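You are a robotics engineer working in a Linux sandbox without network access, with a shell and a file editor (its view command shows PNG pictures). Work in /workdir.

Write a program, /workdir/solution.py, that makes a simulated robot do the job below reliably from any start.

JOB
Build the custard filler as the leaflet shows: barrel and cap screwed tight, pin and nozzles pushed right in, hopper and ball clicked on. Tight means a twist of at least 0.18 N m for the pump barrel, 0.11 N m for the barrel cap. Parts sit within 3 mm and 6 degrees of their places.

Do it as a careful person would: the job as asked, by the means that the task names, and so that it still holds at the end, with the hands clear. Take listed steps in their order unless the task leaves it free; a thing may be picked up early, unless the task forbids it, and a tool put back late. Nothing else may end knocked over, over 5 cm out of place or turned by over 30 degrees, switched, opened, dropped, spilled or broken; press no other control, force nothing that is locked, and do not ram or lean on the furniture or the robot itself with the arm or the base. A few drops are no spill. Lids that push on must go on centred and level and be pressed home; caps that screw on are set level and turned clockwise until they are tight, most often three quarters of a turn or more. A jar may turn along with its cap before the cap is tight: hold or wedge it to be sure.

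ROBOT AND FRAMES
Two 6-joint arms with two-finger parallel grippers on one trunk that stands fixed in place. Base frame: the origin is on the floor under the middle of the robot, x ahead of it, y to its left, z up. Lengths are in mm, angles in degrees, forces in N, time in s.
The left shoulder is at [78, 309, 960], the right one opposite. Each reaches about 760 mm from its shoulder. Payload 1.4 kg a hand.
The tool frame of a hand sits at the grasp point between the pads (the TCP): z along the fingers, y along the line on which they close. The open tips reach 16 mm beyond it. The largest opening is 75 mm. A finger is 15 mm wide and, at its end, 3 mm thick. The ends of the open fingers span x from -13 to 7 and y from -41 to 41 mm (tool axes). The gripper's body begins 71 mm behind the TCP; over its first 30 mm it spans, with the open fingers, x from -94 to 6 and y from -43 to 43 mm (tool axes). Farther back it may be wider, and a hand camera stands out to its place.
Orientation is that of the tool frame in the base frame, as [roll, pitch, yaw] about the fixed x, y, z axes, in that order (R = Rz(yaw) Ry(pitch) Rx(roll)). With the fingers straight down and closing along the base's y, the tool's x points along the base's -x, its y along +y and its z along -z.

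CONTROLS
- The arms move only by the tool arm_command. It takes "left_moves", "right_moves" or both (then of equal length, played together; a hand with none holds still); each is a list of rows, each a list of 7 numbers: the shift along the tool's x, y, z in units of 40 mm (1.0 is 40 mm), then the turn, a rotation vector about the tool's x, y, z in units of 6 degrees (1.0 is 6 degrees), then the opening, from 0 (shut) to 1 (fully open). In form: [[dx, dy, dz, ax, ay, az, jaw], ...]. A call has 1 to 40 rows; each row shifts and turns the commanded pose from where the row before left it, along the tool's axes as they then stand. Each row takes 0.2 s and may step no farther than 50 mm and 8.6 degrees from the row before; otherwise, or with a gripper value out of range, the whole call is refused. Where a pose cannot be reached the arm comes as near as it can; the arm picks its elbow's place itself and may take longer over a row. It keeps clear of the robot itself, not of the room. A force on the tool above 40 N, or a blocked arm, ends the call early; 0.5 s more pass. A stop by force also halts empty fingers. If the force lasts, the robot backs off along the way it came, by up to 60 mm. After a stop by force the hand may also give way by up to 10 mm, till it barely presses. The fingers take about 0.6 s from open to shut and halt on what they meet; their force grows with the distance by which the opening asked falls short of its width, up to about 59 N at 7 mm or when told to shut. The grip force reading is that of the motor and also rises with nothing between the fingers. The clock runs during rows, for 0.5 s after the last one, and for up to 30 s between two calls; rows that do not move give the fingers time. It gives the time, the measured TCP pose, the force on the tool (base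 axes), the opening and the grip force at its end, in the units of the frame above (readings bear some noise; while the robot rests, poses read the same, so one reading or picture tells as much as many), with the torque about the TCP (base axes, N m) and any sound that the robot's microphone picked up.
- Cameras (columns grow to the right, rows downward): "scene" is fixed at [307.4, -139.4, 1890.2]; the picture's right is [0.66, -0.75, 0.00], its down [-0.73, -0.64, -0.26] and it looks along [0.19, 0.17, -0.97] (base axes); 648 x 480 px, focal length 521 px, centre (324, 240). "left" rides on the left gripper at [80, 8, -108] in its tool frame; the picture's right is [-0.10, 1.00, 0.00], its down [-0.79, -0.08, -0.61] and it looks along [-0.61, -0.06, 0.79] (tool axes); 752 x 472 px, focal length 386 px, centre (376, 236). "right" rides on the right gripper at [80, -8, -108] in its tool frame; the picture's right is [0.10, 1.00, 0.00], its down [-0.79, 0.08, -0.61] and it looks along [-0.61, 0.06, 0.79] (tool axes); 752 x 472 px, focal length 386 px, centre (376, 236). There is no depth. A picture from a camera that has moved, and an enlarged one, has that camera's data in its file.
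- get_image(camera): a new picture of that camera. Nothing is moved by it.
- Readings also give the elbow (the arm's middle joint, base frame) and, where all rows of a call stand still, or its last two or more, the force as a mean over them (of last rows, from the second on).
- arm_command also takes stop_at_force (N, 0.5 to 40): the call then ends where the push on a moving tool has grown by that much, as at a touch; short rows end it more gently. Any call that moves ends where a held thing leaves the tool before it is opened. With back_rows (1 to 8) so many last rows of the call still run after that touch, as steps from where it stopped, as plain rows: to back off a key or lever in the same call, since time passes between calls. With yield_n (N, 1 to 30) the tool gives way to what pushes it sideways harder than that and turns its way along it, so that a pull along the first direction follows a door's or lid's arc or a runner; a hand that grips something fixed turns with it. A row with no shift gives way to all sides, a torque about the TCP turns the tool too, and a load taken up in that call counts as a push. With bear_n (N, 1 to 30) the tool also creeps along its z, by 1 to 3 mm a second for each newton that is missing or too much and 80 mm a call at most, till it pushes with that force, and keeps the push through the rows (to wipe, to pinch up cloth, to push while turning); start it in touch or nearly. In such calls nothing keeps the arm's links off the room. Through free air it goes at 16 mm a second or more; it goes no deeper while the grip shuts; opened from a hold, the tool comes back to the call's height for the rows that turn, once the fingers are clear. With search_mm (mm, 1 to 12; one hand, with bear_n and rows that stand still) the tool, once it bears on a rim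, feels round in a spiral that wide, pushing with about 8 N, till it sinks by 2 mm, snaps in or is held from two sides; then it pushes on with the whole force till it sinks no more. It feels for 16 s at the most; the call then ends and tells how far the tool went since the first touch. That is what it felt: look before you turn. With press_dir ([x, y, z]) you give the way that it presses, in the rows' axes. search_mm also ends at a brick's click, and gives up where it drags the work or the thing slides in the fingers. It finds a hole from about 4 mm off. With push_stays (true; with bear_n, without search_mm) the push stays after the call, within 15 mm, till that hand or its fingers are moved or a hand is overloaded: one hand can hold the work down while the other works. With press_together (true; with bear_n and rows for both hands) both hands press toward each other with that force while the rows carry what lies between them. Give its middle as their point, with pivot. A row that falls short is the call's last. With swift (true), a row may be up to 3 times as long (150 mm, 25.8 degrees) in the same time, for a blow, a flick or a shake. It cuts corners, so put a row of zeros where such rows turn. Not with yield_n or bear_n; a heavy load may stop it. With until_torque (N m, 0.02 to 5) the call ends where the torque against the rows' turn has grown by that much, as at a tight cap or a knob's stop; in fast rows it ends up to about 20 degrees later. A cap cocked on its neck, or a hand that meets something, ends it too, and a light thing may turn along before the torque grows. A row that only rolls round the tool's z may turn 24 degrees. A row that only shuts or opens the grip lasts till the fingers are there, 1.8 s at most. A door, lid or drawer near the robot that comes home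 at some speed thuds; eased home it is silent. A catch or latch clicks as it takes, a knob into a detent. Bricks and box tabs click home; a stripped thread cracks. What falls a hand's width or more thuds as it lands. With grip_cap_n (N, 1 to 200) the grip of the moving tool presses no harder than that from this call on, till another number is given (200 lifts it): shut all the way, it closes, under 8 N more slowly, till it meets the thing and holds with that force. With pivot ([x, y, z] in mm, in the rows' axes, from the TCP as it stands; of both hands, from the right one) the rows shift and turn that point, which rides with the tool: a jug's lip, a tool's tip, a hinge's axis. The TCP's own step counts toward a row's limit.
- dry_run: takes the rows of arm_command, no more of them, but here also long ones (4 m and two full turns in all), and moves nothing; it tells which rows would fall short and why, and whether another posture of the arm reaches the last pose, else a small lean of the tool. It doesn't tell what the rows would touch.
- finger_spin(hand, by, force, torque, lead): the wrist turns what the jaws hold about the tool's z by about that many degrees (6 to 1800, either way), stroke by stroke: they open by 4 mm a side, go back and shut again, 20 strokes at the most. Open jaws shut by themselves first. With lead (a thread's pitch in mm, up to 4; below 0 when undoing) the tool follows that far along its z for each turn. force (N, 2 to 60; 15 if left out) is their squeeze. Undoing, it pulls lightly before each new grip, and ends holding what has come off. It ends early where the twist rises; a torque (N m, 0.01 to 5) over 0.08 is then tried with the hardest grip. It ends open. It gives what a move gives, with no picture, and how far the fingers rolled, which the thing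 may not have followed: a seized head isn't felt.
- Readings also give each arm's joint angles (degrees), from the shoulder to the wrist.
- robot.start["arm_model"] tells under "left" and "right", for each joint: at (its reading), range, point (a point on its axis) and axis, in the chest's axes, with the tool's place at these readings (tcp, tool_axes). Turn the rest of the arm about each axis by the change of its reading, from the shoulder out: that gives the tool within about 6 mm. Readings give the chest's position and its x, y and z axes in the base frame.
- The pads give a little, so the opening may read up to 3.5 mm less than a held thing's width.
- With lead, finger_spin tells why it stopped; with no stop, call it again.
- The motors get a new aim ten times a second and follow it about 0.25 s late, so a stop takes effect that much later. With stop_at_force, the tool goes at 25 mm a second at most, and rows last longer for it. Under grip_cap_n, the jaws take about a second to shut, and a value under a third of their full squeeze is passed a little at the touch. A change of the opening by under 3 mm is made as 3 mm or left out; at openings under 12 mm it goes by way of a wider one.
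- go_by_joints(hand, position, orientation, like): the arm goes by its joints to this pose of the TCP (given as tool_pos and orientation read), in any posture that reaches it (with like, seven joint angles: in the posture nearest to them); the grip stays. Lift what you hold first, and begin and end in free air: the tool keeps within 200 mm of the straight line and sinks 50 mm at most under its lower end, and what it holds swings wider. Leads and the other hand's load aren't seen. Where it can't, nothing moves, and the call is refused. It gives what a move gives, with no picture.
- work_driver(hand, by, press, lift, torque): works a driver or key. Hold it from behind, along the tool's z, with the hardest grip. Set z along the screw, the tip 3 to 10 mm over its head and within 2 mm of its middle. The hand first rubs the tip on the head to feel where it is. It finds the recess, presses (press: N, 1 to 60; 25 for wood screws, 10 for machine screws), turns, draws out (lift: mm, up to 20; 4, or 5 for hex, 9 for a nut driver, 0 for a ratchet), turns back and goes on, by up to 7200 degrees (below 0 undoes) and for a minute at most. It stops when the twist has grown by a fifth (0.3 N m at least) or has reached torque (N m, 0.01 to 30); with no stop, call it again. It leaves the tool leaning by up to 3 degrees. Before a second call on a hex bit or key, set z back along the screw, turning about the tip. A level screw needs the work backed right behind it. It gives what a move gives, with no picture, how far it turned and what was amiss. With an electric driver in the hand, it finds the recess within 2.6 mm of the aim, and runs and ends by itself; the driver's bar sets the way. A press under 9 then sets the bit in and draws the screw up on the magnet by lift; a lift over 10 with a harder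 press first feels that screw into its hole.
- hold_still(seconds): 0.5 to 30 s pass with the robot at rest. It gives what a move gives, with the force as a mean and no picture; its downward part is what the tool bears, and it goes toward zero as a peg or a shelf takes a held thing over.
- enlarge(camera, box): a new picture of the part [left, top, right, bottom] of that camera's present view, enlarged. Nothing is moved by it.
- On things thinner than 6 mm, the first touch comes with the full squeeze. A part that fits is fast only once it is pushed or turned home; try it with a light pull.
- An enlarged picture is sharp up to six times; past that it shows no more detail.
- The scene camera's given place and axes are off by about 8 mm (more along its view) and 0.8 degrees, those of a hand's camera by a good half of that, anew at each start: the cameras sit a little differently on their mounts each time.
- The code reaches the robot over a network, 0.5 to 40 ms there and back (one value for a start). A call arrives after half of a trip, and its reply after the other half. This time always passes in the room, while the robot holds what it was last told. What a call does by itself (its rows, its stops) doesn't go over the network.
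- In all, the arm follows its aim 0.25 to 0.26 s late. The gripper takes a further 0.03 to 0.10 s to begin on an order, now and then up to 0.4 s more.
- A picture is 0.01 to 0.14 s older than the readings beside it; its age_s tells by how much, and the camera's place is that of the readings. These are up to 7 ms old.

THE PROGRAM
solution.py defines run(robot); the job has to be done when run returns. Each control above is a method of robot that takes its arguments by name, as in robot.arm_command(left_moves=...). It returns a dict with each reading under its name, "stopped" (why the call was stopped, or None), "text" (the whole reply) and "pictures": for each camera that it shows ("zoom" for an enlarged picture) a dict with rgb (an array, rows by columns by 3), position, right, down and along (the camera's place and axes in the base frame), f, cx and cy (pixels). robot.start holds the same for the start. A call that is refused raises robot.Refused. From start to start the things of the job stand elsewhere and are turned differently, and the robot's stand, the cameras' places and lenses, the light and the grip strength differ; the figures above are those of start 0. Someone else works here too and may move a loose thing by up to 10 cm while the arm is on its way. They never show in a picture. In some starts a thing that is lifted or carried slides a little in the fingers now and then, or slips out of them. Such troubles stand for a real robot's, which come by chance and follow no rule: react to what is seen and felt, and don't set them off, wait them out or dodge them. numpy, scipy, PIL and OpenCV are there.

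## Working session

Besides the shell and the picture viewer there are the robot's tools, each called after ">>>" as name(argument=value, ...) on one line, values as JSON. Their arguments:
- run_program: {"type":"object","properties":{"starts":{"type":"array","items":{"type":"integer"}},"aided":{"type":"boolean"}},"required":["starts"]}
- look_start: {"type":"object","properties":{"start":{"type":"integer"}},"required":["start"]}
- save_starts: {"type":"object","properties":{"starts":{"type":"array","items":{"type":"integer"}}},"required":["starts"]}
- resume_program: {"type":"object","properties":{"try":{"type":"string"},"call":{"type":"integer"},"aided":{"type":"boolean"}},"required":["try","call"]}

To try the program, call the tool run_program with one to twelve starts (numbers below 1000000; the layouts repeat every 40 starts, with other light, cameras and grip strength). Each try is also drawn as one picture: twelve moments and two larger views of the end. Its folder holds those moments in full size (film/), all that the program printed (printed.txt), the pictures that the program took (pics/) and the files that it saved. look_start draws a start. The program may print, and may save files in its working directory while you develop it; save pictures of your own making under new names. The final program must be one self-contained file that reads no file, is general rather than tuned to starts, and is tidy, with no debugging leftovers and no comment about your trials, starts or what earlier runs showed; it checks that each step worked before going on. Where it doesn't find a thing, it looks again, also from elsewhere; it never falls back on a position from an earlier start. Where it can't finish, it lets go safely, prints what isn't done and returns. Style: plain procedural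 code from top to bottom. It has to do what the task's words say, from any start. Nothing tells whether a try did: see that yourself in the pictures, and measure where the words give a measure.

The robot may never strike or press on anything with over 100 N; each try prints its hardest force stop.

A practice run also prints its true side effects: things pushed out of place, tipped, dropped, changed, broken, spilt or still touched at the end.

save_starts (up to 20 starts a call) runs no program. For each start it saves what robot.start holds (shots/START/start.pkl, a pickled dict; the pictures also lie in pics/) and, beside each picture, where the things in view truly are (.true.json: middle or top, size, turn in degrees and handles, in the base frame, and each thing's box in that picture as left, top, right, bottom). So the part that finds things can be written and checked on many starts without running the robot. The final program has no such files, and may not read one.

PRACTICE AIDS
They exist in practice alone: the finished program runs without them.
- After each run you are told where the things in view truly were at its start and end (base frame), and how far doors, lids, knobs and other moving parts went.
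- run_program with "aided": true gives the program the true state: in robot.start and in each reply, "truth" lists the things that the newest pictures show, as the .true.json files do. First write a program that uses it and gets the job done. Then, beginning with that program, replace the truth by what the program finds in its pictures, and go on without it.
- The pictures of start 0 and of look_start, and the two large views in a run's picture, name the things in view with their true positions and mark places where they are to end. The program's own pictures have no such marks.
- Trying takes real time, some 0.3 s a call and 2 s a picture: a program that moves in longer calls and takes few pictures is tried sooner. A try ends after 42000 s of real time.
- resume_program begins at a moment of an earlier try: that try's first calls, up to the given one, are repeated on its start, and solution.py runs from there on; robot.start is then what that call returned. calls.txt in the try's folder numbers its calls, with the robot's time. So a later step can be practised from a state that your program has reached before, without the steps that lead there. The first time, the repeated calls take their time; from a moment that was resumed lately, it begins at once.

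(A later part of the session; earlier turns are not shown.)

```bash
cd /workdir/dev; sed -n 1,290p src/g_handling.py
```

```text
# ---------------------------------------------------------------- taking parts up

def find_again(hand, name, pictures):
    """Seeks a part that is not where it was: near that place, from farther off too, and then all over the board."""
    place = carried(world['loose'].pop(name), kind(name)['middle'])
    for view in (None, (330, 20), (330, 30, 35), (330, 30, -35)):
        tool = view and viewpoint(hand, place, *view)
        if tool is not None:
            world['unseen'] = placed([box(-110, 110, -110, 110, -50, 70)], shift(place))
            travel(hand, tool)
            world['unseen'] = []
            pictures = pictures + [snap(hand)]
        at, worth = search(pictures, name, place)
        if worth > 0.6:
            world['loose'][name] = at
            return
    if survey([name]):
        raise Trouble('the %s is not to be found' % name)


def locate(hand, name):
    """Takes a close look at a loose part. Tells whether it still stands about where it was thought to."""
    part, others, guess = kind(name), things([name]), world['loose'][name]
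    picture = snap(hand)
    for wide, slope in ((5, 2 if part['axis'] is Y else 0.4), (8, 7)):
        spread = [wide, wide, wide / 2, slope, slope, 0 if part['axis'] is Z else wide / 2]
        at, quality = fit([picture], part['shape'], guess, shift(carried(guess, part['middle'])), spread, others)
        if quality > 0.45:
            break
    else:
        find_again(hand, name, [picture])
        return False
    if name == 'handle':
        ends = [at, at @ shift([117.3, 0, 0]) @ turn(Z, 180)]
        at = max(ends, key=lambda end: fit([picture], part['shape'][1:], end, end, [0.7] * 3 + [0] * 3,
                                           placed(part['shape'][:1], end))[1])
    world['loose'][name] = at
    return length(at[:3, 3] - guess[:3, 3]) < 15


def grasp(hand, name, at, tool, squeeze):
    """Shuts the fingers on a part, which should be at a pose for which the tool was to be at another."""
    arm, part = arms[hand], kind(name)
    log('pick miss', untwist(inverse(tool) @ tool_of(hand)).round(1))  #dev
    shut_jaw(hand, squeeze)
    log('gap', arm['gap'], 'for', part['width'], untwist(inverse(tool) @ tool_of(hand)).round(1))  #dev
    arm.update(held=name, grip=inverse(tool_of(hand)) @ at, pinched=carried(inverse(tool_of(hand)) @ tool, FINGERTIP),
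               lean=np.eye(4))
    move_in_grip(hand, shift(-arm['pinched'][1] * Y))
    return holding(hand)


def move_in_grip(hand, motion):
    """Takes note of a motion of the held part, given in the tool's frame."""
    arms[hand].update(grip=motion @ arms[hand]['grip'], pinched=carried(motion, arms[hand]['pinched']))


def holding(hand):
    """Whether the fingers stand as far apart as the part in them is wide."""
    width = kind(arms[hand]['held'])['width']
    return max(width - 4.5, 0.25 * width) < arms[hand]['gap'] < width + 3


def pick(name, goal):
    """Takes a part up. Gives the hand, where the part is to go, and whether that is its seat."""
    part = kind(name)
    if name not in world['loose'] and survey([name]):
        raise Trouble('the %s is not to be found' % name)
    for _ in range(7):
        hand, hold, world['loose'][name], end, seated = plan(name, goal)
        open_jaw(hand, part['width'] + 18)
        travel(hand, shift(40 * Z) @ world['loose'][name] @ hold)
        settle(hand, shift(32 * Z) @ world['loose'][name] @ hold)
        if not locate(hand, name):
            continue
        settle(hand, shift(24 * Z) @ world['loose'][name] @ hold)
        if not locate(hand, name):
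            continue
        at = world['loose'][name]
        glide(hand, at @ hold, 40)
        if grasp(hand, name, at, at @ hold, part['squeeze']):
            glide(hand, shift(25 * Z) @ tool_of(hand))
            if see_held(hand, [snap(hand, held_points(hand))], things([name])):
                del world['loose'][name]
                return hand, end, seated
            glide(hand, shift(2 * Z) @ at @ hold)
        open_jaw(hand, part['width'] + 18)
        glide(hand, shift(35 * Z) @ at @ hold)
    raise Trouble('the %s cannot be taken up' % name)


def held_pose(hand):
    return tool_of(hand) @ arms[hand]['grip']


def held_points(hand):
    skin = carried(tool_of(hand), load_of(hand))
    return np.vstack([skin + 12, skin - 12])


def see_held(hand, pictures, blockers):
    """Measures how the part sits in the fingers. Tells whether it is there."""
    arm, shape = arms[hand], kind(arms[hand]['held'])['shape']
    pinch = tool_of(hand) @ shift([-2, 0, 10])
    move_in_grip(hand, shift(-arm['pinched'][1] * Y))  # what is pinched stays midway between the fingers
    best = fit(pictures, shape, held_pose(hand), pinch, [0] * 6, blockers)
    for margin, spread in ((0.015, [1, 0.5, 1, 0.7, 2, 0.7]), (0.04, [4, 0.6, 4, 2, 7, 2]), (0.06, [7, 1, 7, 4, 16, 4])):
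        result = fit(pictures, shape, held_pose(hand), pinch, spread, blockers)
        best = result if result[1] > best[1] + margin else best
        if best[1] > 0.52:
            break
    if best[1] > 0.38:
        move_in_grip(hand, inverse(tool_of(hand)) @ best[0] @ inverse(arm['grip']))
    return best[1] > 0.38 and holding(hand)


def let_go(hand, way=-Z):
    """Opens the fingers and draws them back against a direction."""
    open_jaw(hand, max(kind(arms[hand]['held'])['width'] + 10, 30 * arms[hand]['held'].startswith('ring')))
    glide(hand, shift(-30 * way) @ tool_of(hand), 50)


def set_down(hand, place):
    """Sets the held part down on the board."""
    arm, tool = arms[hand], place @ inverse(arms[hand]['grip'])
    travel(hand, shift(30 * Z) @ tool)
    glide(hand, shift(-4 * Z) @ tool, 35)
    world['loose'][arm['held']] = held_pose(hand)
    let_go(hand)


def put_aside(hand):
    """Sets the held part down on a free place that the hand reaches well."""
    arm, part = arms[hand], kind(arms[hand]['held'])
    places = np.array([place @ turn(Z, yaw) for place in free_places(arm['held']) for yaw in range(0, 360, 20)])
    tools = shift(np.outer([0, 30], Z)) @ (places @ inverse(arm['grip']))[:, None]
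    eases = ease(hand, tools, part['width'] + 10, things())
    if eases.max() <= 0:
        raise Trouble('there is no room to set the %s down' % arm['held'])
    set_down(hand, places[np.argmax(np.where(eases > 0, eases - length(places[:, :3, 3] - held_pose(hand)[:3, 3]) / 600, -9))])


# ---------------------------------------------------------------- putting parts in

def assembly(without=None):
    """The shape of the parts that are fitted."""
    return [solid for name, seat in world['fitted'].items() if name != without
            for solid in placed(kind(name)['shape'], world['body'] @ seat)]


def seat_of(name):
    """A part's seat in the body's frame, shifted with the part that it goes into or onto."""
    part, mouth = kind(name), SEATS[name] - kind(name)['entry'] * kind(name)['way']
    moved = world['fitted'][part['mate']] @ inverse(shift(SEATS[part['mate']])) if part['mate'] else np.eye(4)
    return moved @ shift(SEATS[name]) if name == 'ball' else shift(SEATS[name] + carried(moved, mouth) - mouth)


def way_of(name):
    return (world['body'] @ seat_of(name))[:3, :3] @ kind(name)['way']


def look(hand, name, wide=1.5):
    """Measures the body, the mate and the held part from close by a part's seat. Gives an enlarged picture."""
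    part, arm = kind(name), arms[hand]
    mouth = world['body'] @ shift(SEATS[name] - part['entry'] * part['way'])
    held = placed(part['shape'], held_pose(hand)) if arm['held'] else []
    points = corners(mouth[:3, 3], 35)
    pictures = [snap(hand), snap(hand, np.vstack([points, held_points(hand)]) if held else points)]
    best = None, 0
    for spread in (wide, 6, 12):
        at, _ = fit(pictures[:1], BODY, world['body'], mouth, [spread] * 3 + [spread / 6] * 3, held + assembly())
        result = fit(pictures, BODY, at, mouth, [1, 1, 1, 0.25, 0.25, 0.25], held + assembly())
        best = result if result[1] > best[1] + 0.03 else best
        if best[1] > 0.48:
            break
    if best[1] < 0.4:
        world['body_lost'] = True
        raise Trouble('the body is not to be seen from the seat of the %s' % name)
    world['body'] = best[0]
    body, mate = placed(BODY, world['body']), part['mate']
    if mate and held:
        at = world['body'] @ world['fitted'][mate]
        slack = (at, [0.7, 0.7, 0.7, 1, 5, 0.5]) if mate == 'handle' else (mouth, [1.2, 1.2, 0.5, 0.8, 0.8, 0.4])
        at, quality = fit(pictures, kind(mate)['shape'], at, *slack, held + body + assembly(mate))
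        if quality > 0.4:
            world['fitted'][mate] = inverse(world['body']) @ at
    if held and not see_held(hand, pictures[1:], body + assembly(name)):
        raise Trouble('the %s has left the fingers' % name)
    log('look', name, misfit(hand, name).round(1) if held else '', (seat_of(name)[:3, 3] - SEATS[name]).round(1) if mate else '', verr(name, inverse(world['body']) @ held_pose(hand)) if held else '')  #dev
    return pictures[1]


def come_near(hand, name, tool):
    """Goes to a pose near a part's seat, given in the body's frame, after a look from farther off."""
    for back in (45, 20, 0):
        off = shift(back * (backward(world['body'] @ tool) + 0.5 * Z)) @ world['body'] @ tool
        joints = joints_for(hand, off)
        if min(room_in_joints(joints) - 3, joints[2] - 36, clearance(hand, [joints], arms[hand]['gap'], things(), load_of(hand))[0] - 8) > 0:
            break
    travel(hand, off)
    look(hand, name, 5)
    travel(hand, world['body'] @ tool)


def misfit(hand, name):
    """The shift and turn of the held part from its seat."""
    return untwist(inverse(world['body'] @ seat_of(name)) @ held_pose(hand))


def short_of(hand, name):
    """How far the held part still has to go along its way."""
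    return -misfit(hand, name)[:3] @ kind(name)['way']


def entered(hand, name):
    """Whether the held part is past the mouth of its seat."""
    part = kind(name)
    return (short_of(hand, name) < max(part['entry'] - part['bite'], part['drop'] + 1.5)
            and length(np.cross(misfit(hand, name)[:3], part['way'])) < part['play'])


def tool_before(hand, name, back, aside=0):
    """The tool's pose when the held part is that far from its seat. Once well in, it heads for the plain seat."""
    arm, part = arms[hand], kind(name)
    seat = seat_of(name) if back > max(part['entry'] - 20, 4) else shift(SEATS[name])
    return world['body'] @ seat @ shift(aside - back * part['way']) @ arm['lean'] @ inverse(arm['grip'])


def sideways(hand, name):
    """The direction across a part's way in which the camera judges distances worst, and the one square to it."""
    across = np.cross(held_pose(hand)[:3, 3] - eye_of(hand)[:3, 3], way_of(name))
    return np.cross(way_of(name), across) / length(across), across / length(across)


def rock(hand, name, force):
    """Pushes the held part lightly along its way and moves it round, so that it slips in."""
    angles, sizes = np.arange(20) * np.pi / 3, np.r_[np.linspace(0.7, 1.7, 15), 1.3, 0.9, 0.5, 0, 0]
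    round_and_round = np.c_[np.sin(angles), 0.7 * np.sin(angles - np.minimum(angles, np.pi / 2))] * sizes[:, None]
    push(hand, tool_before(hand, name, short_of(hand, name)), held_pose(hand)[:3, 3],
         force * way_of(name) + round_and_round @ sideways(hand, name))
    log('rock', misfit(hand, name).round(1))  #dev


def leaning(hand, name):
    """How the held part leans at the mouth of its seat, where along it it is then drawn, and how it leans after that.

    A ring leads with the side away from the fingers, one of which will stop on the boss.
    """
    arm, part = arms[hand], kind(name)
    if name.startswith('ring'):
        pinch = carried(inverse(arm['grip']), arm['pinched']) * [1, 1, 0]
        draw = pinch / length(pinch)
        lean = shift(-1.5 * draw) @ turn(np.cross(draw, Z), part['lean'])
        return lean, draw, np.eye(4)
    draw = Z if part['way'] is Y else -Y
    return turn(np.cross(draw, part['way']), part['lean']), draw, np.eye(4)


def enter(hand, name):
    """Steers the held part by sight into the mouth of its seat. Where it sticks, it tries again a little aside.

    A part with little play leans, so that one edge dips in first, and is drawn against that side of the mouth.
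    """
    arm, part, upright = arms[hand], kind(name), kind(name)['way'][2] != 0
    for aside in (0, 0, 1.2, -1.2, 0, 2.4, -2.4, 0, 3.5, -3.5):
        arm['lean'], draw, lean_after = leaning(hand, name)
        offset = shift(aside * sideways(hand, name)[0])
        for _ in range(4):
            settle(hand, offset @ tool_before(hand, name, part['entry'] + 10), way_of(name))
            look(hand, name)
            error = untwist(inverse(offset @ tool_before(hand, name, short_of(hand, name)) @ arm['grip']) @ held_pose(hand))
            if length(error[:3]) < (3 if upright else 2) and length(error[3:]) < 2 and short_of(hand, name) > part['entry'] + 6:
                break
        if upright:
            trim(hand, arm['grip'][:3, 3], (offset @ tool_before(hand, name, part['entry']) @ arm['grip'])[:3, 3])
            lower = (part['entry'] - 7 - short_of(hand, name)) / levers(hand, held_pose(hand)[:3, 3])[0][1, 2]
            lead = (arm['lag'][0] + arm['lag'][1]) / 2 + lower * np.array([[0.3], [0.6], [0.8], [1], [1]])
            play(hand, resting(hand) + lead * np.eye(6)[1])
        else:
            glide(hand, offset @ tool_before(hand, name, part['entry'] - 8), 14)
        log('dip', aside, misfit(hand, name).round(1))  #dev
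        if part['lean']:
            glide(hand, tool_before(hand, name, part['entry'] - 6, 8 * draw), 14)
            log('wipe', misfit(hand, name).round(1))  #dev
            arm['lean'] = lean_after
            glide(hand, tool_before(hand, name, part['entry'] - 10, 4 * draw), 20)
            log('straight', misfit(hand, name).round(1))  #dev
        if not entered(hand, name):
            rock(hand, name, 2.5)
        look(hand, name)
```

```bash
cd /workdir/dev; sed -n 290,600p src/g_handling.py; cat src/h_job.py
```

```text
        look(hand, name)
        if entered(hand, name):
            if part['mate'] == 'piston':  # the rod leans with the part that is now round it
                world['fitted']['piston'] = shift(SEATS['piston'])
            return
        glide(hand, shift((short_of(hand, name) - part['entry'] - 16) * way_of(name)) @ tool_of(hand), 40)
    raise Trouble('the %s does not go into its seat' % name)


def feed(hand, name):
    """Moves the held part on along its way, a little at a time, until it is at its depth or sticks."""
    part = kind(name)
    for _ in range(8):
        if short_of(hand, name) < part['drop'] + 1.5:
            return
        back = max(short_of(hand, name) - 14, part['drop'] - 1)
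        glide(hand, tool_before(hand, name, back), 35)
        log('feed', round(back, 1), misfit(hand, name).round(1), arms[hand]['force'])  #dev
        if short_of(hand, name) > back + 4:
            rock(hand, name, 3.5)
            if short_of(hand, name) > back + 4:
                return


def hold_body(hand, name):
    """Bears down on the body with one hand, while the other stays with the part that it is about to push."""
    arms[OTHER[hand]]['stays'] = arm_shape(OTHER[hand])
    spots = [(x, -112, 12) for x in (-100, -70, -40, -15)]  # only the plate's front keeps the pin's high push from tipping it
    spots += [(60, -112, 12)] if name == 'pin' else [(x, -60, 12) for x, _, _ in spots] + [(0, 0, 206)]
    tool = world['body'] @ plan_touch(hand, spots, [abs(x - SEATS[name][0]) / 400 for x, _, _ in spots])
    open_jaw(hand, 0)
    travel(hand, shift(30 * Z) @ tool)
    glide(hand, shift(-6 * Z) @ tool, 35)
    push(hand, tool_of(hand), carried(tool_of(hand), FINGER_CORNER), np.outer(np.linspace(2, 30, 10), -Z))
    log('holding', untwist(inverse(tool) @ tool_of(hand)).round(1), arms[hand]['force'])  #dev


def relax(hand):
    """Takes the push off."""
    play(hand, np.linspace(arms[hand]['aim'], resting(hand), 8))


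def release_body(hand):
    relax(hand)
    glide(hand, shift(30 * Z) @ tool_of(hand))
    travel(hand, HOME)
    arms[OTHER[hand]]['stays'] = []


def press(hand, name, depth=3.5, advance=1.0):
    """Pushes the held part on, harder and harder, until it snaps in or, as a plain push fit, has come within depth
    of its seat and then gone on by less than advance."""
    arm, snaps, force, left = arms[hand], world['snaps'], 4, 99
    for _ in range(12):
        if kind(name)['fit'] == 'push':
            rock(hand, name, force)
        else:
            push(hand, tool_before(hand, name, short_of(hand, name)), held_pose(hand)[:3, 3],
                 np.outer(force - np.array([3, 2, 1, 0, 0, 0]), way_of(name)))
        if world['snaps'] > snaps:
            world['clicked'].add(name)
            return relax(hand)
        look(hand, name)
        left, last = short_of(hand, name), left
        aim, tool = links(hand, [arm['aim'], arm['read']])[-1][:, :3, 3]
        log('PUSH', round(force), misfit(hand, name).round(1), arms[hand]['force'], length(aim - tool).round()); truth(name)  #dev
        if kind(name)['fit'] == 'push' and left < depth and last - left < advance:
            return relax(hand)
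        if not arm['aim_known']:
            break
        force = min(force + 4, force * STRAIN / length(aim - tool), 36)
    raise Trouble('the %s does not go home' % name)


def centre(hand, name, tolerance):
    """Moves the held part by sight until it is within a tolerance, along each of the body's axes, of its seat."""
    lead = np.zeros(3)
    for _ in range(6):
        look(hand, name)
        error = SEATS[name] - carried(inverse(world['body']), held_pose(hand)[:3, 3])
        log('centre', error.round(1))  #dev
        if np.all(np.abs(error) < tolerance):
            return
        lead = 0.7 * lead + error * (np.abs(error) > tolerance) * 0.8
        glide(hand, shift(world['body'][:3, :3] @ (error + lead)) @ tool_of(hand), 25)


def shift_grip(hand, name, back):
    """Takes a part that sticks in its seat that much farther back, so that the fingers do not meet the body."""
    at, tool = held_pose(hand), shift(-back * way_of(name)) @ tool_of(hand)
    open_jaw(hand, kind(name)['width'] + 14)
    glide(hand, tool, 30)
    if not grasp(hand, name, at, tool, kind(name)['squeeze']):
        raise Trouble('the %s has left the fingers' % name)


def see_seated(hand, name):
    """Measures where a part that has been let go sits: at its seat, on the way in or cocked. Gives that pose in the
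    body's frame, or None."""
    part, close, best = kind(name), look(hand, name, 2), (None, 0)
    blockers, along = placed(BODY, world['body']) + assembly(name), np.abs(part['way'])
    guesses = [(part['drop'] * bool(part['tight']) / 2, np.eye(4), [*(1.5 + 1.5 * along), 2, 2, 1])]
    for axis in (0 * X, X, -X, Y, -Y):
        guesses.append((part['entry'] / 2, turn(axis, 17), [*(3 + part['entry'] / 3 * along), 7, 7, 3]))
    for k, (back, cocked, spread) in enumerate(guesses):
        guess = world['body'] @ seat_of(name) @ shift(-back * part['way']) @ cocked
        result = fit([close], part['shape'], guess, guess @ shift(part['middle']), spread, blockers)
        best = result if result[1] > best[1] + 0.06 else best
        if best[1] > (0.6 if k > 1 else 0.5):
            break
    log('SEATED', name, round(best[1], 2), best[1] and untwist(inverse(world['body'] @ shift(SEATS[name])) @ best[0]).round(1), best[1] and verr(name, inverse(world['body']) @ best[0]))  #dev
    return inverse(world['body']) @ best[0] if best[1] > 0.38 else None


def free_ring(hand, name, at, hooked):
    """Goes for the high side of a ring that hangs cocked on its boss: pushes it down or, if it is hooked on the
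    boss's top, takes it up again."""
    part, high = kind(name), -at[:3, 2] * [1, 1, 0] / length(at[:2, 2])
    level = shift(SEATS[name] + (part['drop'] + 1 if hooked else 2) * Z + (-2 if hooked else 1) * high)
    tools = (level @ part['turns'][:, None] @ part['grasps']).reshape(-1, 4, 4)
    eases = ease(hand, shift(np.outer([0, 40], Z)) @ world['body'] @ tools[:, None], 24 * hooked, things([name]))
    sides = ((tools @ [*FINGERTIP, 1])[:, :3] - level[:3, 3]) @ high
    tool = tools[np.argmax(np.where(eases > 0, eases + sides / 4 - tools[:, 2, 2], -99))]
    over = shift((SEATS[name][2] + part['entry'] + 13 - level[2, 3]) * Z) @ tool
    open_jaw(hand, 24 * hooked)
    come_near(hand, name, shift(10 * Z) @ over)
    settle(hand, world['body'] @ over)
    look(hand, name)
    glide(hand, world['body'] @ tool, 30)
    if hooked:
        grasp(hand, name, world['body'] @ level, world['body'] @ tool, part['squeeze'])
        del world['fitted'][name]
    glide(hand, world['body'] @ over)


def sits_well(name, at):
    """Whether a pose in the body's frame is as near to a part's seat as it need be for the work to go on."""
    part = kind(name)
    error = untwist(inverse(shift(SEATS[name])) @ at)
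    lateral, back = length(np.cross(error[:3], part['way'])), -error[:3] @ part['way']
    slant = length(error[3:] if part['axis'] is None else np.cross(error[3:], part['axis']))
    most = {'handle': (3.3, 2.5, 4), 'tray': (4, 2.8, 2.2), 'spring': (5, 6, 12), 'piston': (5, 5, 9)}.get(name, (4, 3.5, 5))
    return np.all(np.array([lateral, abs(back) - 7 * bool(part['tight']), slant]) < most)


def check_seat(hand, name, pushes=3):
    """Makes sure that a part that has been let go sits in its seat, if need be with looks from elsewhere."""
    seen, seat = None, carried(world['body'], SEATS[name] + kind(name)['middle'])
    for view in (None, (190, 30), (190, 20, 30), (190, 40, -30)):
        tool = view and viewpoint(hand, seat, *view)
        if tool is not None:
            open_jaw(hand, 75)
            travel(hand, tool)
        elif view:
            continue
        at, before = see_seated(hand, name), seen
        seen = before if at is None else at
        if at is not None and sits_well(name, at):
            world['fitted'][name] = at
            return
        if at is not None and before is not None and length(at[:3, 3] - before[:3, 3]) < 2:
            break
    if seen is not None and name.startswith('ring'):
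        hooked = pushes < 3 and seen[2, 3] - SEATS[name][2] > 11
        free_ring(hand, name, seen, hooked)
        if pushes and not hooked:
            return check_seat(hand, name, pushes - 1)
    if not arms[hand]['held']:
        del world['fitted'][name]
        world['loose'][name] = world['body'] @ (shift(SEATS[name]) if seen is None else seen)
    if seen is None:
        find_again(hand, name, [])
    raise Trouble('the %s does not sit right' % name)


def bring(name):
    """Takes a part up, unless a hand has it already, and steers it into the mouth of its seat. Gives that hand."""
    hand = next((hand for hand in SIDE if arms[hand]['held'] == name), None)
    while hand is None:
        goal = world['body'] @ shift(SEATS[name])
        hand, end, seated = pick(name, goal)
        if seated:
            arms[hand]['grip'] = arms[hand]['grip'] @ inverse(end) @ goal
        else:
            hand = set_down(hand, end)
    if not entered(hand, name):
        come_near(hand, name, inverse(world['body']) @ tool_before(hand, name, kind(name)['entry'] + 20))
        enter(hand, name)
    save('entered ' + name)  #dev
    return hand


def push_home(hand, name):
    """Pushes the held pin or nozzle right in, while the other hand holds the body."""
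    hold_body(OTHER[hand], name)
    if name == 'pin' and short_of(hand, name) > 14:
        press(hand, name, 14, 99)
        shift_grip(hand, name, 12)
    press(hand, name)
    world['fitted'][name] = shift(SEATS[name])
    release_body(OTHER[hand])


def put_in(name):
    """Puts a part into its seat and lets go of it."""
    hand, part = bring(name), kind(name)
    if part['fit'] == 'push':
        push_home(hand, name)
    else:
        feed(hand, name)
    if part['fit'] == 'snap' and name not in world['clicked']:
        press(hand, name)
    world['fitted'][name] = shift(SEATS[name])
    if name in ('handle', 'ball'):  # the handle has play in its fork, and the ball moves it
        centre(hand, name, [1.6, 3, 2] if name == 'handle' else [9, 1.2, 2.5])
    if name.startswith('ring'):  # the inner finger has to come free of the boss before it opens
        glide(hand, tool_before(hand, name, 18), 15)
        log('lifted', misfit(hand, name).round(1))  #dev
    let_go(hand, way_of(name))
    if name != 'ball' and part['fit'] != 'push':
        check_seat(hand, name)


# ---------------------------------------------------------------- screwing

def stroke(hand, name, holds, squeeze):
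    """Grips a fitted part at the first hold, turns it through the others and lets go. Gives the twist at the end."""
    arm = arms[hand]
    at = world['body'] @ shift([*SEATS[name][:2], world['fitted'][name][2, 3]])
    glide(hand, at @ holds[0], 40)
    if not grasp(hand, name, at, at @ holds[0], squeeze):
        open_jaw(hand, kind(name)['width'] + 16)
        return 0
    follow(hand, joints_for(hand, shift(-3 * Z) @ at @ holds[1:]))
    twist = arm['torque'][2] + np.cross(tool_of(hand)[:3, 3] - at[:3, 3], arm['force'])[2] / 1000
    log('stroke', squeeze, len(holds), 'twist %.2f' % twist, untwist(inverse(at @ holds[-1]) @ tool_of(hand)).round(1), arm['force'], arm['torque'])  #dev
    if arm['aim_known']:
        play(hand, [resting(hand)])
    else:
        set_aim(hand, arm['read'])
    open_jaw(hand, kind(name)['width'] + 16)
    follow(hand, joints_for(hand, at @ holds[::-1]))
    return twist


def screw(name):
    """Turns a part down its thread in long strokes with a grip that slips at the end, then tight in short firm ones."""
    part, (hand, holds) = kind(name), plan_strokes(name)
    middle = holds[len(holds) // 2 - 2:][:4]
    open_jaw(hand, part['width'] + 16)
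    come_near(hand, name, world['fitted'][name] @ shift(20 * Z) @ holds[len(holds) // 2])
    follow(hand, joints_for(hand, world['body'] @ world['fitted'][name] @ shift(5 * Z) @ holds[len(holds) // 2::-1]))
    last, firm, height = np.inf, 0, part['drop']
    for _ in range(30):
        at = see_seated(hand, name)
        if at is not None:
            world['fitted'][name], height = at, at[2, 3] - SEATS[name][2]
        if firm >= 2:
            break
        if firm or height < 0.4 or height > last - 0.01 * len(holds):
            firm = firm + 1 if stroke(hand, name, middle, 130 * part['tight']) > part['tight'] + 0.12 else 0
            last = np.inf
        else:
            stroke(hand, name, holds, 75 * part['tight'])
            last = height
    glide(hand, shift(30 * Z) @ tool_of(hand))
    if firm < 2 or height > 2.5:
        if height > part['drop'] - 1:  # it has not caught its thread
            world['loose'][name] = world['body'] @ world['fitted'].pop(name)
        raise Trouble('the %s does not screw tight' % name)


# ---------------------------------------------------------------- the job

def ease_off():
    """Takes all strain off, and frees the hands that hold no part. Gives a hand that has lost its part, or None."""
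    loser = None
    for hand in sorted(SIDE, key=lambda hand: not arms[hand]['held']):
        arm, name = arms[hand], arms[hand]['held']
        if arm['home']:
            continue
        relax(hand)
        set_aim(hand, resting(hand))
        if name in world['fitted']:
            let_go(hand, way_of(name))
        elif name and not holding(hand):
            loser, world['loose'][name] = hand, held_pose(hand)
            let_go(hand)
        elif not name or not entered(hand, name):
            glide(hand, shift(30 * Z) @ tool_of(hand))
    for hand in SIDE:
        if arms[OTHER[hand]]['stays']:
            travel(hand, HOME)
            arms[OTHER[hand]]['stays'] = []
    return loser


def find_body_again():
    """Seeks the body with the scene camera, in case it has been moved."""
    for hand in SIDE:
        travel(hand, HOME)
    at, quality = find_body()
    moved = at @ inverse(world['body_in_scene']) @ world['board']
    if quality > 0.42 and length(moved[:2, 3] - world['body'][:2, 3]) > 10:
        world['body'] = shift((moved[:3, 3] - world['board'][:3, 3]) * [1, 1, 0] + world['board'][:3, 3]) @ pose(moved[:3, :3], 0 * Z)
    world['body_lost'] = False


def recover(name, tries):
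    """Gets ready for another try at a part. After two tries with one grasp, the part is set down to be taken anew."""
    loser = ease_off()
    hand = next((hand for hand in SIDE if arms[hand]['held']), None)
    stuck = hand and kind(name)['fit'] == 'push' and entered(hand, name)
    if hand and not stuck:
        pressed = name == 'lid' and name not in world['clicked'] and entered(hand, name)
        if entered(hand, name):
            glide(hand, shift((kind(name)['entry'] + 15 - short_of(hand, name)) * Z) @ tool_of(hand), 40)
        if pressed or tries % 2 == 0:
            put_aside(hand)
        if pressed:  # a hopper that has gone down without its click has to be lifted before it can click
            world['loose']['hopper'] = world['body'] @ world['fitted'].pop('hopper')
            world['done'].remove('hopper')
    if world['body_lost'] and not stuck:
        find_body_again()
    if loser:
        if length(world['loose'][name][:2, 3] - carried(world['body'], SEATS[name])[:2]) < 25:
            world['fitted'][name] = inverse(world['body']) @ world['loose'].pop(name)
            check_seat(loser, name)
        else:
            find_again(loser, name, [])


def build():
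    """Fits the parts in the leaflet's order, with a few more tries for each where something goes wrong."""
    tries, name, troubled = dict.fromkeys(SEATS, 0), None, False
    while len(world['done']) < len(SEATS):
        try:
            if troubled:
                recover(name, tries[name])
            name, troubled = next(name for name in SEATS if name not in world['done']), False
            if name not in world['fitted']:
                put_in(name)
            if kind(name)['tight']:
                save('set ' + name)  #dev
                screw(name)
            world['done'].append(name)
            truth(name); save(name)  #dev
        except (Trouble, controls.Refused) as trouble:
            log('TROUBLE', trouble); save('trouble')  #dev
            tries[name], troubled = tries[name] + 1, True
            if tries[name] == 6:
                raise Trouble(trouble)


def stand_back():
    """Sets down what the hands hold and takes them home."""
    ease_off()
    for hand, arm in arms.items():
        if arm['held'] and entered(hand, arm['held']):
            let_go(hand, way_of(arm['held']))
        elif arm['held']:
            put_aside(hand)
    for hand, arm in arms.items():
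        if not arm['home']:
            travel(hand, HOME)


def run(robot):
    global controls
    controls = robot
    world.clear()
    world['done'] = []
    try:
        try:
            get_ready()
            build()
        finally:
            stand_back()
    except (Trouble, robot.Refused) as trouble:
        print('Stopped: %s.' % trouble)
    missing = [name for name in SEATS if name not in world['done']]
    print('Not done: %s.' % ', '.join(missing) if missing else 'The custard filler is built.')
```

```bash
cd /workdir/dev; cat ed.py go.py wrap.py sm.sh lg.sh st.py t_route.py build.py; cat t9.py | head -40
```

```text
def path(p): return '/workdir/dev/src/'+p+('' if p.endswith('.py') else '.py')
def sub(p,a,b,n=1):
    s=open(path(p)).read(); assert a in s,(p,a); open(path(p),'w').write(s.replace(a,b) if n==0 else s.replace(a,b,n))
def between(p,a,b,new):
    s=open(path(p)).read(); i=s.index(a); j=s.index(b,i) if b else len(s); open(path(p),'w').write(s[:i]+new+s[j:])
"""go.py RUN CALL 'python code' : writes the dev solution"""
import sys
res=None if sys.argv[1]=='-' else (int(sys.argv[1].split('.')[0]),int(sys.argv[2]))+tuple(sys.argv[1].split('.')[1:])
body=''.join('    '+l+'\n' for l in sys.argv[3].split('\n'))
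open('/workdir/solution.py','w').write("import sys\nsys.path.insert(0,'/workdir/dev')\nfrom wrap import *\nfrom main import *\nfrom wrap import log\ndef job():\n"+body+"def run(robot):\n    begin(robot,%r); guarded(job)\n"%(res,))
"""dev wrapper: logs calls, draws fits, saves state for resuming"""
import os, sys, pickle, time, traceback, glob, json
import numpy as np, cv2
import main as m, dv
class Rob:
    def __init__(s,robot,n=0): s.r=robot; s.start=robot.start; s.Refused=robot.Refused; s.n=n; s.t=robot.start.get('time',0); s.log=[]; s.truth=robot.start.get('truth')
    def __getattr__(s,name):
        def f(**k):
            r=getattr(s.r,name)(**k)
            if name!='dry_run': s.n+=1
            s.t=r.get('time',s.t)
            if r.get('truth'): s.truth=r['truth']
            if r.get('stopped'): log('STOPPED',r['stopped'])
            for l in r.get('text','').split('\n'):
                if any(w in l for w in ('sound','hear','click','thud','crack','leant')): log('SOUND',l)
            for p in r.get('pictures',{}).values():
                p['n']=s.n
                if name in('get_image','enlarge'): os.makedirs('my',exist_ok=True); cv2.imwrite('my/%d.png'%s.n,p['rgb'][...,::-1],[cv2.IMWRITE_PNG_COMPRESSION,1])
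            s.log.append((s.n,name,k,{a:b for a,b in r.items() if a!='pictures'}))
            return r
        return f
T0=time.time()
def log(*a):
    with open('dev.txt','a') as f: print('[%d %.0fs r%.0f]'%(m.controls.n,m.controls.t,time.time()-T0),*a,file=f)
def name_of(shape):
    return 'body' if shape is m.BODY else next((k for k,v in m.KIT.items() if v['shape'] is shape),'other')
def pretty(T): return m.untwist(T).round(1)
FITS=[]; quiet=[0]
def hook():
    fit=m.fit
    def fit2(pictures,shape,guess,frame,spread,blockers=()):
        at,q=fit(pictures,shape,guess,frame,spread,blockers)
        if not quiet[0]:
            log('  fit',name_of(shape),[p.get('n') for p in pictures],'q %.2f'%q,'d',m.untwist(m.inverse(frame)@at@m.inverse(guess)@frame).round(1))
            FITS.append(([{k:v for k,v in p.items() if k in('n','f','cx','cy','pose','hand')} for p in pictures],name_of(shape),shape,guess,frame,spread,blockers,at,q))
        return at,q
    m.fit=fit2
    for fn in ('search','find_body'):
        def w(f,fn):
            def g(*a,**k):
                quiet[0]+=1
                try: r=f(*a,**k)
                finally: quiet[0]-=1
                log(' ',fn,a[1:2],'%.2f'%r[1],None if r[0] is None else pretty(m.inverse(m.world.get('board',np.eye(4)))@r[0]))
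                if a and r[0] is not None and r[1]>0.5: FITS.append(([{k:v for k,v in p.items() if k in('n','f','cx','cy','pose','hand')} for p in a[0]],a[1],m.kind(a[1])['shape'],r[0],r[0],None,m.things([a[1]]),r[0],r[1]))
                return r
            return g
        setattr(m,fn,w(getattr(m,fn),fn))
    m.log=log; m.save=save; m.truth=truth; m.pretty=pretty
def save(tag):
    w={k:v for k,v in m.world.items() if k!='cameras'}; w['cameras']={c:{a:b for a,b in p.items() if a!='rgb'} for c,p in m.world['cameras'].items()}
    pickle.dump((w,m.arms),open('state_%d.pkl'%m.controls.n,'wb')); log('STATE',tag)
def truth(*names):
    t={}
    for x in m.controls.truth or []: t.setdefault(x['name'],[]).append(x)
    if 'filler body' not in t: return
    b=t['filler body'][0]; B=m.shift(b['centre'])@m.turn(m.Z,b['yaw'])@m.shift([-2.5,45,-103])
    key={'tray':'drip','lid':'hopper top','ball':'ball'}
    names=[key.get(n.split()[0],n.split()[0]) for n in names]
    log('TRUTH body',b['centre'],b['yaw'],b['tilt'],[(x['name'],(m.carried(m.inverse(B),x['centre'])).round().astype(int).tolist(),round(x['yaw']-b['yaw']),x['tilt']) for n in t for x in t[n] if n!='filler body' and abs(m.carried(m.inverse(B),x['centre'])[0])<140 and (not names or any(w in n for w in names))])
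def begin(robot,resume=None):
    m.controls=Rob(robot,resume[1] if resume else 0); hook()
    if resume:
        w,a=pickle.load(open(glob.glob('/workdir/runs/%03d_start%s/state_%d.pkl'%(resume[0],resume[2] if len(resume)>2 else '*',resume[1]))[0],'rb')); m.world.update(snaps=0,clicked=set(),cradles=[],body_lost=False,done=list(w['fitted']),body_in_scene=w['board']); m.world.update(w); m.arms.update(a); [(x.setdefault('stays',[]),x.setdefault('lean',np.eye(4))) for x in a.values()]; m.world['body']=m.twist(m.untwist(m.world['body']))
def end():
    pickle.dump(FITS,open('fits.pkl','wb')); pickle.dump(m.controls.log,open('log.pkl','wb'))
def guarded(f):
    try: f()
    except Exception: log(traceback.format_exc()); print(traceback.format_exc()[-200:])
    finally: end()
NAMES={'ring':'seal ring','cone':'valve cone','barrel':'pump barrel','spring':'return spring','piston':'piston','cap':'barrel cap','collar':'dose collar','handle':'pump handle','pin':'pivot pin','ball':'ball grip','tray':'drip catcher','nozzle':'filling nozzle','hopper':'custard hopper','lid':'hopper top'}
def centre(name):
    p=m.outline(m.kind(name)['shape'],np.array([300.,200,100]),1)[0]; c=(p.min(0)+p.max(0))/2
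    if name=='lid': c[2]=15
    return c
def verr_of(tr,name,at):
    """measured minus true centre, body frame; at is in the body frame"""
    b=[x for x in tr or [] if x['name']=='filler body']; c=[x for x in tr or [] if x['name']==NAMES[name.split()[0]]]
    if not b or not c: return ''
    B=m.shift(b[0]['centre'])@m.turn(m.Z,b[0]['yaw'])@m.shift([-2.5,45,-103])
    return min((m.carried(at,centre(name))-m.carried(m.inverse(B),x['centre']) for x in c),key=m.length).round(1)
def verr(name,at): return 'verr %s'%verr_of(m.controls.truth,name,at)
m.verr=verr
#!/bin/bash
# sm.sh RUN : one-line timeline and the troubles of each start of a run
for d in /workdir/runs/$(printf %03d $1)_start*; do echo "== $(basename $d)"; 
grep "STATE" $d/dev.txt | grep -v "entered\|trouble\|STATE set" | sed 's/\[\([0-9]*\) \([0-9]*\)s r[0-9]*\] STATE \(.*\)/\3@\1/' | tr '\n' ' '; echo
grep "TROUBLE\|STOPPED\|Error\|thud\|crack\|Trouble:" $d/dev.txt | cut -c1-140; tail -1 $d/dev.txt | cut -c1-24; done
#!/bin/bash
# lg.sh RUN [grep -v pattern]
cat /workdir/runs/$(printf %03d ${1%.*})_start$( [[ $1 == *.* ]] && echo ${1#*.} || echo '*')/dev.txt | grep -v "${2:-    glide}" | sed 's/ r[0-9]*\]/]/; s/  */ /g; s/\[ /[/g; s/ \]/]/g'
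"""load(run,call): put a saved state into main for offline tests"""
import pickle,numpy as np, main as m, dv
def load(run,call):
    w,a=pickle.load(open(dv.rundir(run)+'/state_%d.pkl'%call,'rb')); m.world.update(w); m.arms.update(a); m.log=print
import st, numpy as np, main as m
from main import *
np.set_printoptions(suppress=True,linewidth=200)
class Stop(Exception): pass
m.open_jaw=lambda h,g:arms[h].update(gap=g)
def tr(hand,goal):
    arm=arms[hand]; a=arm['joints']+arm['offsets']; b=joints_for(hand,goal)
    print(untwist(inverse(world['body'])@goal).round(),b.round(),arms[OTHER[hand]]['joints'].round(),clearance(hand,[a,b],0,things()))
    for k in (0,40,90): print(clearance(hand,np.linspace(a,joints_for(hand,shift(k*Z)@goal),10),0,things()).round(),(links(hand,np.linspace(a,joints_for(hand,shift(k*Z)@goal),10))[-1][:,2,3]-world['board'][2,3]).round())
    try: print('route',np.round(route(hand,b)))
    except Trouble as t: print(t)
    raise Stop
m.travel=tr
for r,c in (('59.10',851),('59.10',923)):
    st.load(r,c)
    try: hold_body('left','pin')
    except Stop: pass
import glob
s=''.join(open(f).read() for f in sorted(glob.glob('/workdir/dev/src/*.py')))
open('/workdir/dev/main.py','w').write(s)
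open('/workdir/dev/final.py','w').write(''.join(l for l in s.splitlines(True) if not l.rstrip().endswith('#dev')).rstrip()+'\n')
import json,glob,numpy as np,st,main as m
from main import *
np.set_printoptions(suppress=True,linewidth=200)
st.load('58.3',75)
def body_of(s):
    t=json.load(open(glob.glob('/workdir/shots/%d/pics/*scene.true.json'%s)[0]))
    t=t if isinstance(t,list) else t['things']
    b=[x for x in t if x['name']=='filler body'][0]
    return shift(b['centre'])@turn(Z,b['yaw'])@shift([-2.5,45,-103])
if __name__=='__main__':
  V=((400,15),(270,45,0,-20),(290,35,30),(290,35,-30,15),(380,45),(450,55,0,20),(450,40,20),(450,40,-20),(520,60))
  for s in range(20):
    B=body_of(s); world.update(body=B,board=B,loose={},fitted={},unseen=placed([LOOSE_PARTS],B))
    print(s,untwist(B).round()[[0,1,5]],[''.join('x' if viewpoint(h,carried(B,BODY_MIDDLE),*v) is not None else '.' for v in V) for h in SIDE])
```

```bash
cd /workdir/dev; grep -n "ring\|Ring" ../runs/059_start6/dev.txt | head -80
```

```text
48:[75 114s r176]   search ('ring 1',) 0.88 [-324.7 -130.7    5.1    0.     0.     0. ]
49:[75 114s r177]   search ('ring 2',) 0.80 [-403.  -131.6    8.4    0.     0.     0. ]
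57:[75 114s r193]   search ('spring',) 0.74 [195.1   9.   -0.7   0.    0.    0. ]
60:[75 114s r195]   grasp ring 1 left tilt 26 1.14 1.08
62:[82 152s r237]   fit ring [82] q 0.73 d [-5.3 -3.4  0.7  0.1  0.1 -0. ]
64:[86 155s r242]   fit ring [86] q 0.75 d [-0.1  0.1  0.   0.1  0.2  0. ]
69:[91 162s r260]   fit ring [91] q 0.17 d [-0. -0.  0.  0. -0.  0.]
70:[91 162s r260]   fit ring [91] q 0.79 d [-1.   0.8  1.6  3.4  5.5 -2.1]
73:[95 167s r270]   fit ring [95] q 0.39 d [ 0.  0. -0. -0.  0. -0.]
74:[95 167s r270]   fit ring [95] q 0.79 d [-0.   0.5  0.  -0.3 -0.   0.2]
75:[95 167s r270] look ring 1 [  5.5 -47.9  61.4   0.3   0.1  -0.4]  verr [ 0.1 -0.3  0.1]
79:[101 172s r283]   fit ring [101] q 0.41 d [-0.  0. -0.  0. -0.  0.]
80:[101 172s r283]   fit ring [101] q 0.79 d [-0.   0.5  0.  -0.3 -0.   0.2]
81:[101 172s r283] look ring 1 [ 0.3 -0.5 31.2  1.2  8.3  0.3]  verr [-0.3 -0.  -0.2]
91:[108 180s r314]   fit ring [108] q 0.15 d [ 0.  0. -0. -0.  0. -0.]
92:[108 180s r315]   fit ring [108] q 0.79 d [ 0.  -0.   0.2 -2.9 -0.5  1.8]
93:[108 180s r315] look ring 1 [-0.3  1.6 14.5  1.3  2.8 -0.8]  verr [ 0.7  1.1 -0.8]
94:[108 180s r315] STATE entered ring 1
100:[114 186s r326] look ring 1   
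101:[114 186s r326]   fit ring [114] q 0.31 d [ 0.2 -0.  12.2 -0.4  0.3  0. ]
102:[114 186s r327]   fit ring [114] q 0.77 d [ 0.2 -0.4  1.6 16.   1.6  0. ]
103:[114 186s r327] SEATED ring 1 0.77 [ 0.1  0.7 11.7 16.   1.6  0. ] verr [-0.1 -0.9  0.2]
106:[119 191s r334] look ring 1   
107:[119 191s r334]   fit ring [119] q 0.45 d [ 1.1  1.4  9.1  9.8  1.2 -0. ]
108:[119 191s r334]   fit ring [119] q 0.80 d [ 0.  -0.6  1.9 15.8  1.9  0. ]
109:[119 191s r334] SEATED ring 1 0.8 [-0.1  0.4 12.  15.8  1.9  0. ] verr [-0.3 -1.2  0.6]
112:[124 201s r346] look ring 1   
116:[130 206s r354] look ring 1   
121:[135 211s r366] look ring 1   
122:[135 211s r366]   fit ring [135] q 0.29 d [ 1.4  0.5  9.3 -5.6  1.   0. ]
123:[135 211s r367]   fit ring [135] q 0.80 d [  0.7   0.5  -0.4  -9.1 -11.9  -0. ]
124:[135 211s r367] SEATED ring 1 0.8 [  1.5  -0.1   9.9  -9.1 -11.9  -0. ] verr [ 0.3 -0.8 -0.5]
127:[140 218s r375] look ring 1   
128:[140 218s r375]   fit ring [140] q 0.31 d [-0.1 -0.2  8.2 -6.8 -3.7  0. ]
129:[140 218s r375]   fit ring [140] q 0.78 d [ -0.4   0.2   0.4  -8.7 -12.   -0. ]
130:[140 218s r375] SEATED ring 1 0.78 [  0.4  -0.3  10.7  -8.7 -12.   -0. ] verr [-0.8 -1.1  0.2]
133:[145 227s r387] look ring 1   
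137:[151 232s r393] look ring 1   
142:[156 236s r404] look ring 1   
143:[156 236s r405]   fit ring [156] q 0.27 d [-0.4 -0.9  7.8 -2.6 -3.7  0. ]
144:[156 236s r405]   fit ring [156] q 0.78 d [ -0.8  -0.5   0.2  -7.8 -11.3  -0. ]
145:[156 236s r405] SEATED ring 1 0.78 [ -0.   -1.   10.5  -7.8 -11.3  -0. ] verr [-1.2 -1.9  1. ]
148:[161 241s r411] look ring 1   
149:[161 241s r411]   fit ring [161] q 0.30 d [ 0.1 -0.2  7.6 -5.1 -2.9  0. ]
150:[161 241s r411]   fit ring [161] q 0.78 d [ -0.2   0.2  -0.1  -7.9 -11.4  -0. ]
151:[161 241s r411] SEATED ring 1 0.78 [  0.5  -0.3  10.2  -7.9 -11.4  -0. ] verr [-0.6 -1.1  0.7]
154:[166 251s r422] look ring 1   
158:[172 256s r430] look ring 1   
163:[177 260s r441] look ring 1   
164:[177 260s r442]   fit ring [177] q 0.20 d [-2.8 -3.2  5.9  1.8  3.4  0. ]
165:[177 260s r442]   fit ring [177] q 0.77 d [-0.4 -0.7 -2.4  1.9 13.   0. ]
166:[177 260s r442] SEATED ring 1 0.77 [-1.2 -0.5  8.2  1.9 13.   0. ] verr [-0.5 -1.1  0.8]
169:[182 265s r450] look ring 1   
170:[182 265s r450]   fit ring [182] q 0.33 d [-0.4  0.1  5.  -0.4  3.9 -0. ]
171:[182 265s r450]   fit ring [182] q 0.75 d [ 0.2  0.3 -2.7  1.9 12.8 -0. ]
172:[182 265s r450] SEATED ring 1 0.75 [-0.6  0.4  7.8  1.9 12.8 -0. ] verr [ 0.1 -0.2  0.4]
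175:[187 275s r461] look ring 1   
179:[193 280s r469] look ring 1   
182:[195 284s r477] TROUBLE the ring 1 does not sit right
185:[198 288s r483]   grasp ring 1 left tilt 46 0.95 1.09
187:[204 297s r494]   fit ring [204] q 0.43 d [-0.1 -2.4 -6.7 -0.1  0.3  0. ]
188:[204 297s r494]   fit ring [204] q 0.72 d [ -0.1  -1.1  -6.7 -13.3   1.   -0. ]
190:[208 301s r499]   fit ring [208] q 0.72 d [-0.5 -0.3  0.2 -0.1  0.   0. ]
195:[212 307s r522]   grasp ring 1 left tilt 18 0.59 0.68
197:[218 318s r535]   fit ring [218] q 0.70 d [ 1.   2.4 -0.2  0.3 -0.1 -0. ]
199:[222 322s r540]   fit ring [222] q 0.70 d [-0.1 -0.1 -0.5  0.2 -0.  -0. ]
205:[227 328s r558]   fit ring [227] q 0.11 d [ 0.  0.  0. -0. -0. -0.]
206:[227 328s r558]   fit ring [227] q 0.15 d [ 0.3  0.6  0.8 -0.2  0.3  0.2]
207:[227 328s r559]   fit ring [227] q 0.22 d [-2.1 -0.1  9.3 -1.6 14.  -0. ]
208:[227 328s r559]   fit ring [227] q 0.32 d [ 1.4  5.2 16.1 -0.8 -6.6 11.5]
211:[230 332s r570]   grasp ring 1 left tilt 18 0.54 0.68
214:[237 340s r579]   fit ring [237] q 0.70 d [ 0.5 -0.5  0.5 -0.2 -0.1  0. ]
216:[241 344s r583]   fit ring [241] q 0.70 d [ 0.1 -0.1  0.  -0.1 -0.1  0. ]
222:[246 350s r605]   fit ring [246] q 0.09 d [ 0.  0.  0. -0. -0. -0.]
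223:[246 350s r605]   fit ring [246] q 0.10 d [ 0.3  0.7 -0.6 -0.3 -0.9  0.3]
224:[246 350s r605]   fit ring [246] q 0.16 d [ 4.1  0.2  6.2 -2.  11.1  1. ]
225:[246 350s r605]   fit ring [246] q 0.16 d [ 4.6  1.2  5.2 -0.1 23.8  1.2]
228:[249 355s r618]   grasp ring 1 left tilt 18 0.57 0.68
231:[256 361s r626]   fit ring [256] q 0.69 d [ 0.9 -0.3  0.5 -0.1 -0.1  0. ]
233:[260 365s r631]   fit ring [260] q 0.71 d [-0.4 -0.2 -0.4 -0.2 -0.   0. ]
```

```bash
cd /workdir/dev; cat t12.py; cp -r src src_v9; timeout 300 python3 t12.py 2>&1 | tail -30
```

```text
import pickle,numpy as np,dv,main as m
from main import *
cases=pickle.load(open('springs.pkl','rb'))[::2]
env=lambda r:[lathe([(0, 2), (r, 2, 1), (r, 28, 1), (0, 28)], opaque=False)]
M={'old':KIT['spring']['shape'],
 'h1.2':[hoop(14.8,1.2,z) for z in (1.2,28.8)]+env(15.8),
 'h1.2 noenv':[hoop(14.8,1.2,z) for z in (1.2,28.8)],
 'h1.0':[hoop(15,1.0,z) for z in (1.,29)]+env(15.8),
 'h1.4':[hoop(14.6,1.4,z) for z in (1.4,28.6)]+env(15.8)}
for k,shape in M.items():
    E=[]
    for d,p,guess,frame,bl,cen,B in cases:
        at,q=fit([p],shape,guess,frame,[4,0.6,4,2,7,2],bl); at,q=fit([p],shape,at,frame,[1,.5,1,.7,2,.7],bl)
        ray=cen-p['pose'][:3,3]; ray/=length(ray); e=carried(at,[0,0,15])-cen
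        E.append([e@ray,length(np.cross(e,ray)),q,np.degrees(np.arccos((inverse(B)@at)[2,2]))])
    E=np.array(E); print(k,E.mean(0),E.std(0),E[:,0].round(1))
print([c[0] for c in cases])
old [3.61 1.28 0.47 3.27] [2.44 1.06 0.02 3.77] [ 2.9  2.7  5.4  6.8  6.   8.1  2.5  2.6  2.  -1.4  2.   7.   2.3  3.1  2. ]
h1.2 [1.07 1.28 0.5  4.13] [3.29 0.51 0.03 3.54] [ 5.2  4.2  0.7  2.1  7.2  4.7 -3.5 -2.3  1.   0.1 -2.6 -3.8  3.9 -0.7 -0.3]
h1.2 noenv [0.19 1.27 0.51 3.74] [3.54 0.54 0.04 3.57] [ 5.2  4.3  0.8  2.   6.7  4.4 -3.9 -2.3  0.8  0.2 -3.4 -3.6 -4.3 -2.7 -1.4]
h1.0 [3.44 1.36 0.51 2.63] [3.07 0.5  0.03 2.56] [ 7.3  6.2  3.9  4.5  8.7  7.9 -0.1  1.   2.2  2.2  4.9 -0.5  4.4 -0.3 -0.6]
h1.4 [1.06 1.5  0.47 4.92] [2.61 0.94 0.04 3.69] [ 3.2  2.  -2.2 -0.3  5.9  3.9  3.1 -3.2  2.4 -2.6  1.5  1.   1.4 -2.7  2.3]
['058_start2', '058_start2', '058_start3', '058_start3', '058_start5', '058_start5', '59_start10', '59_start10', '59_start10', '59_start10', '59_start17', '059_start7', '059_start7', '059_start7', '059_start7']
```

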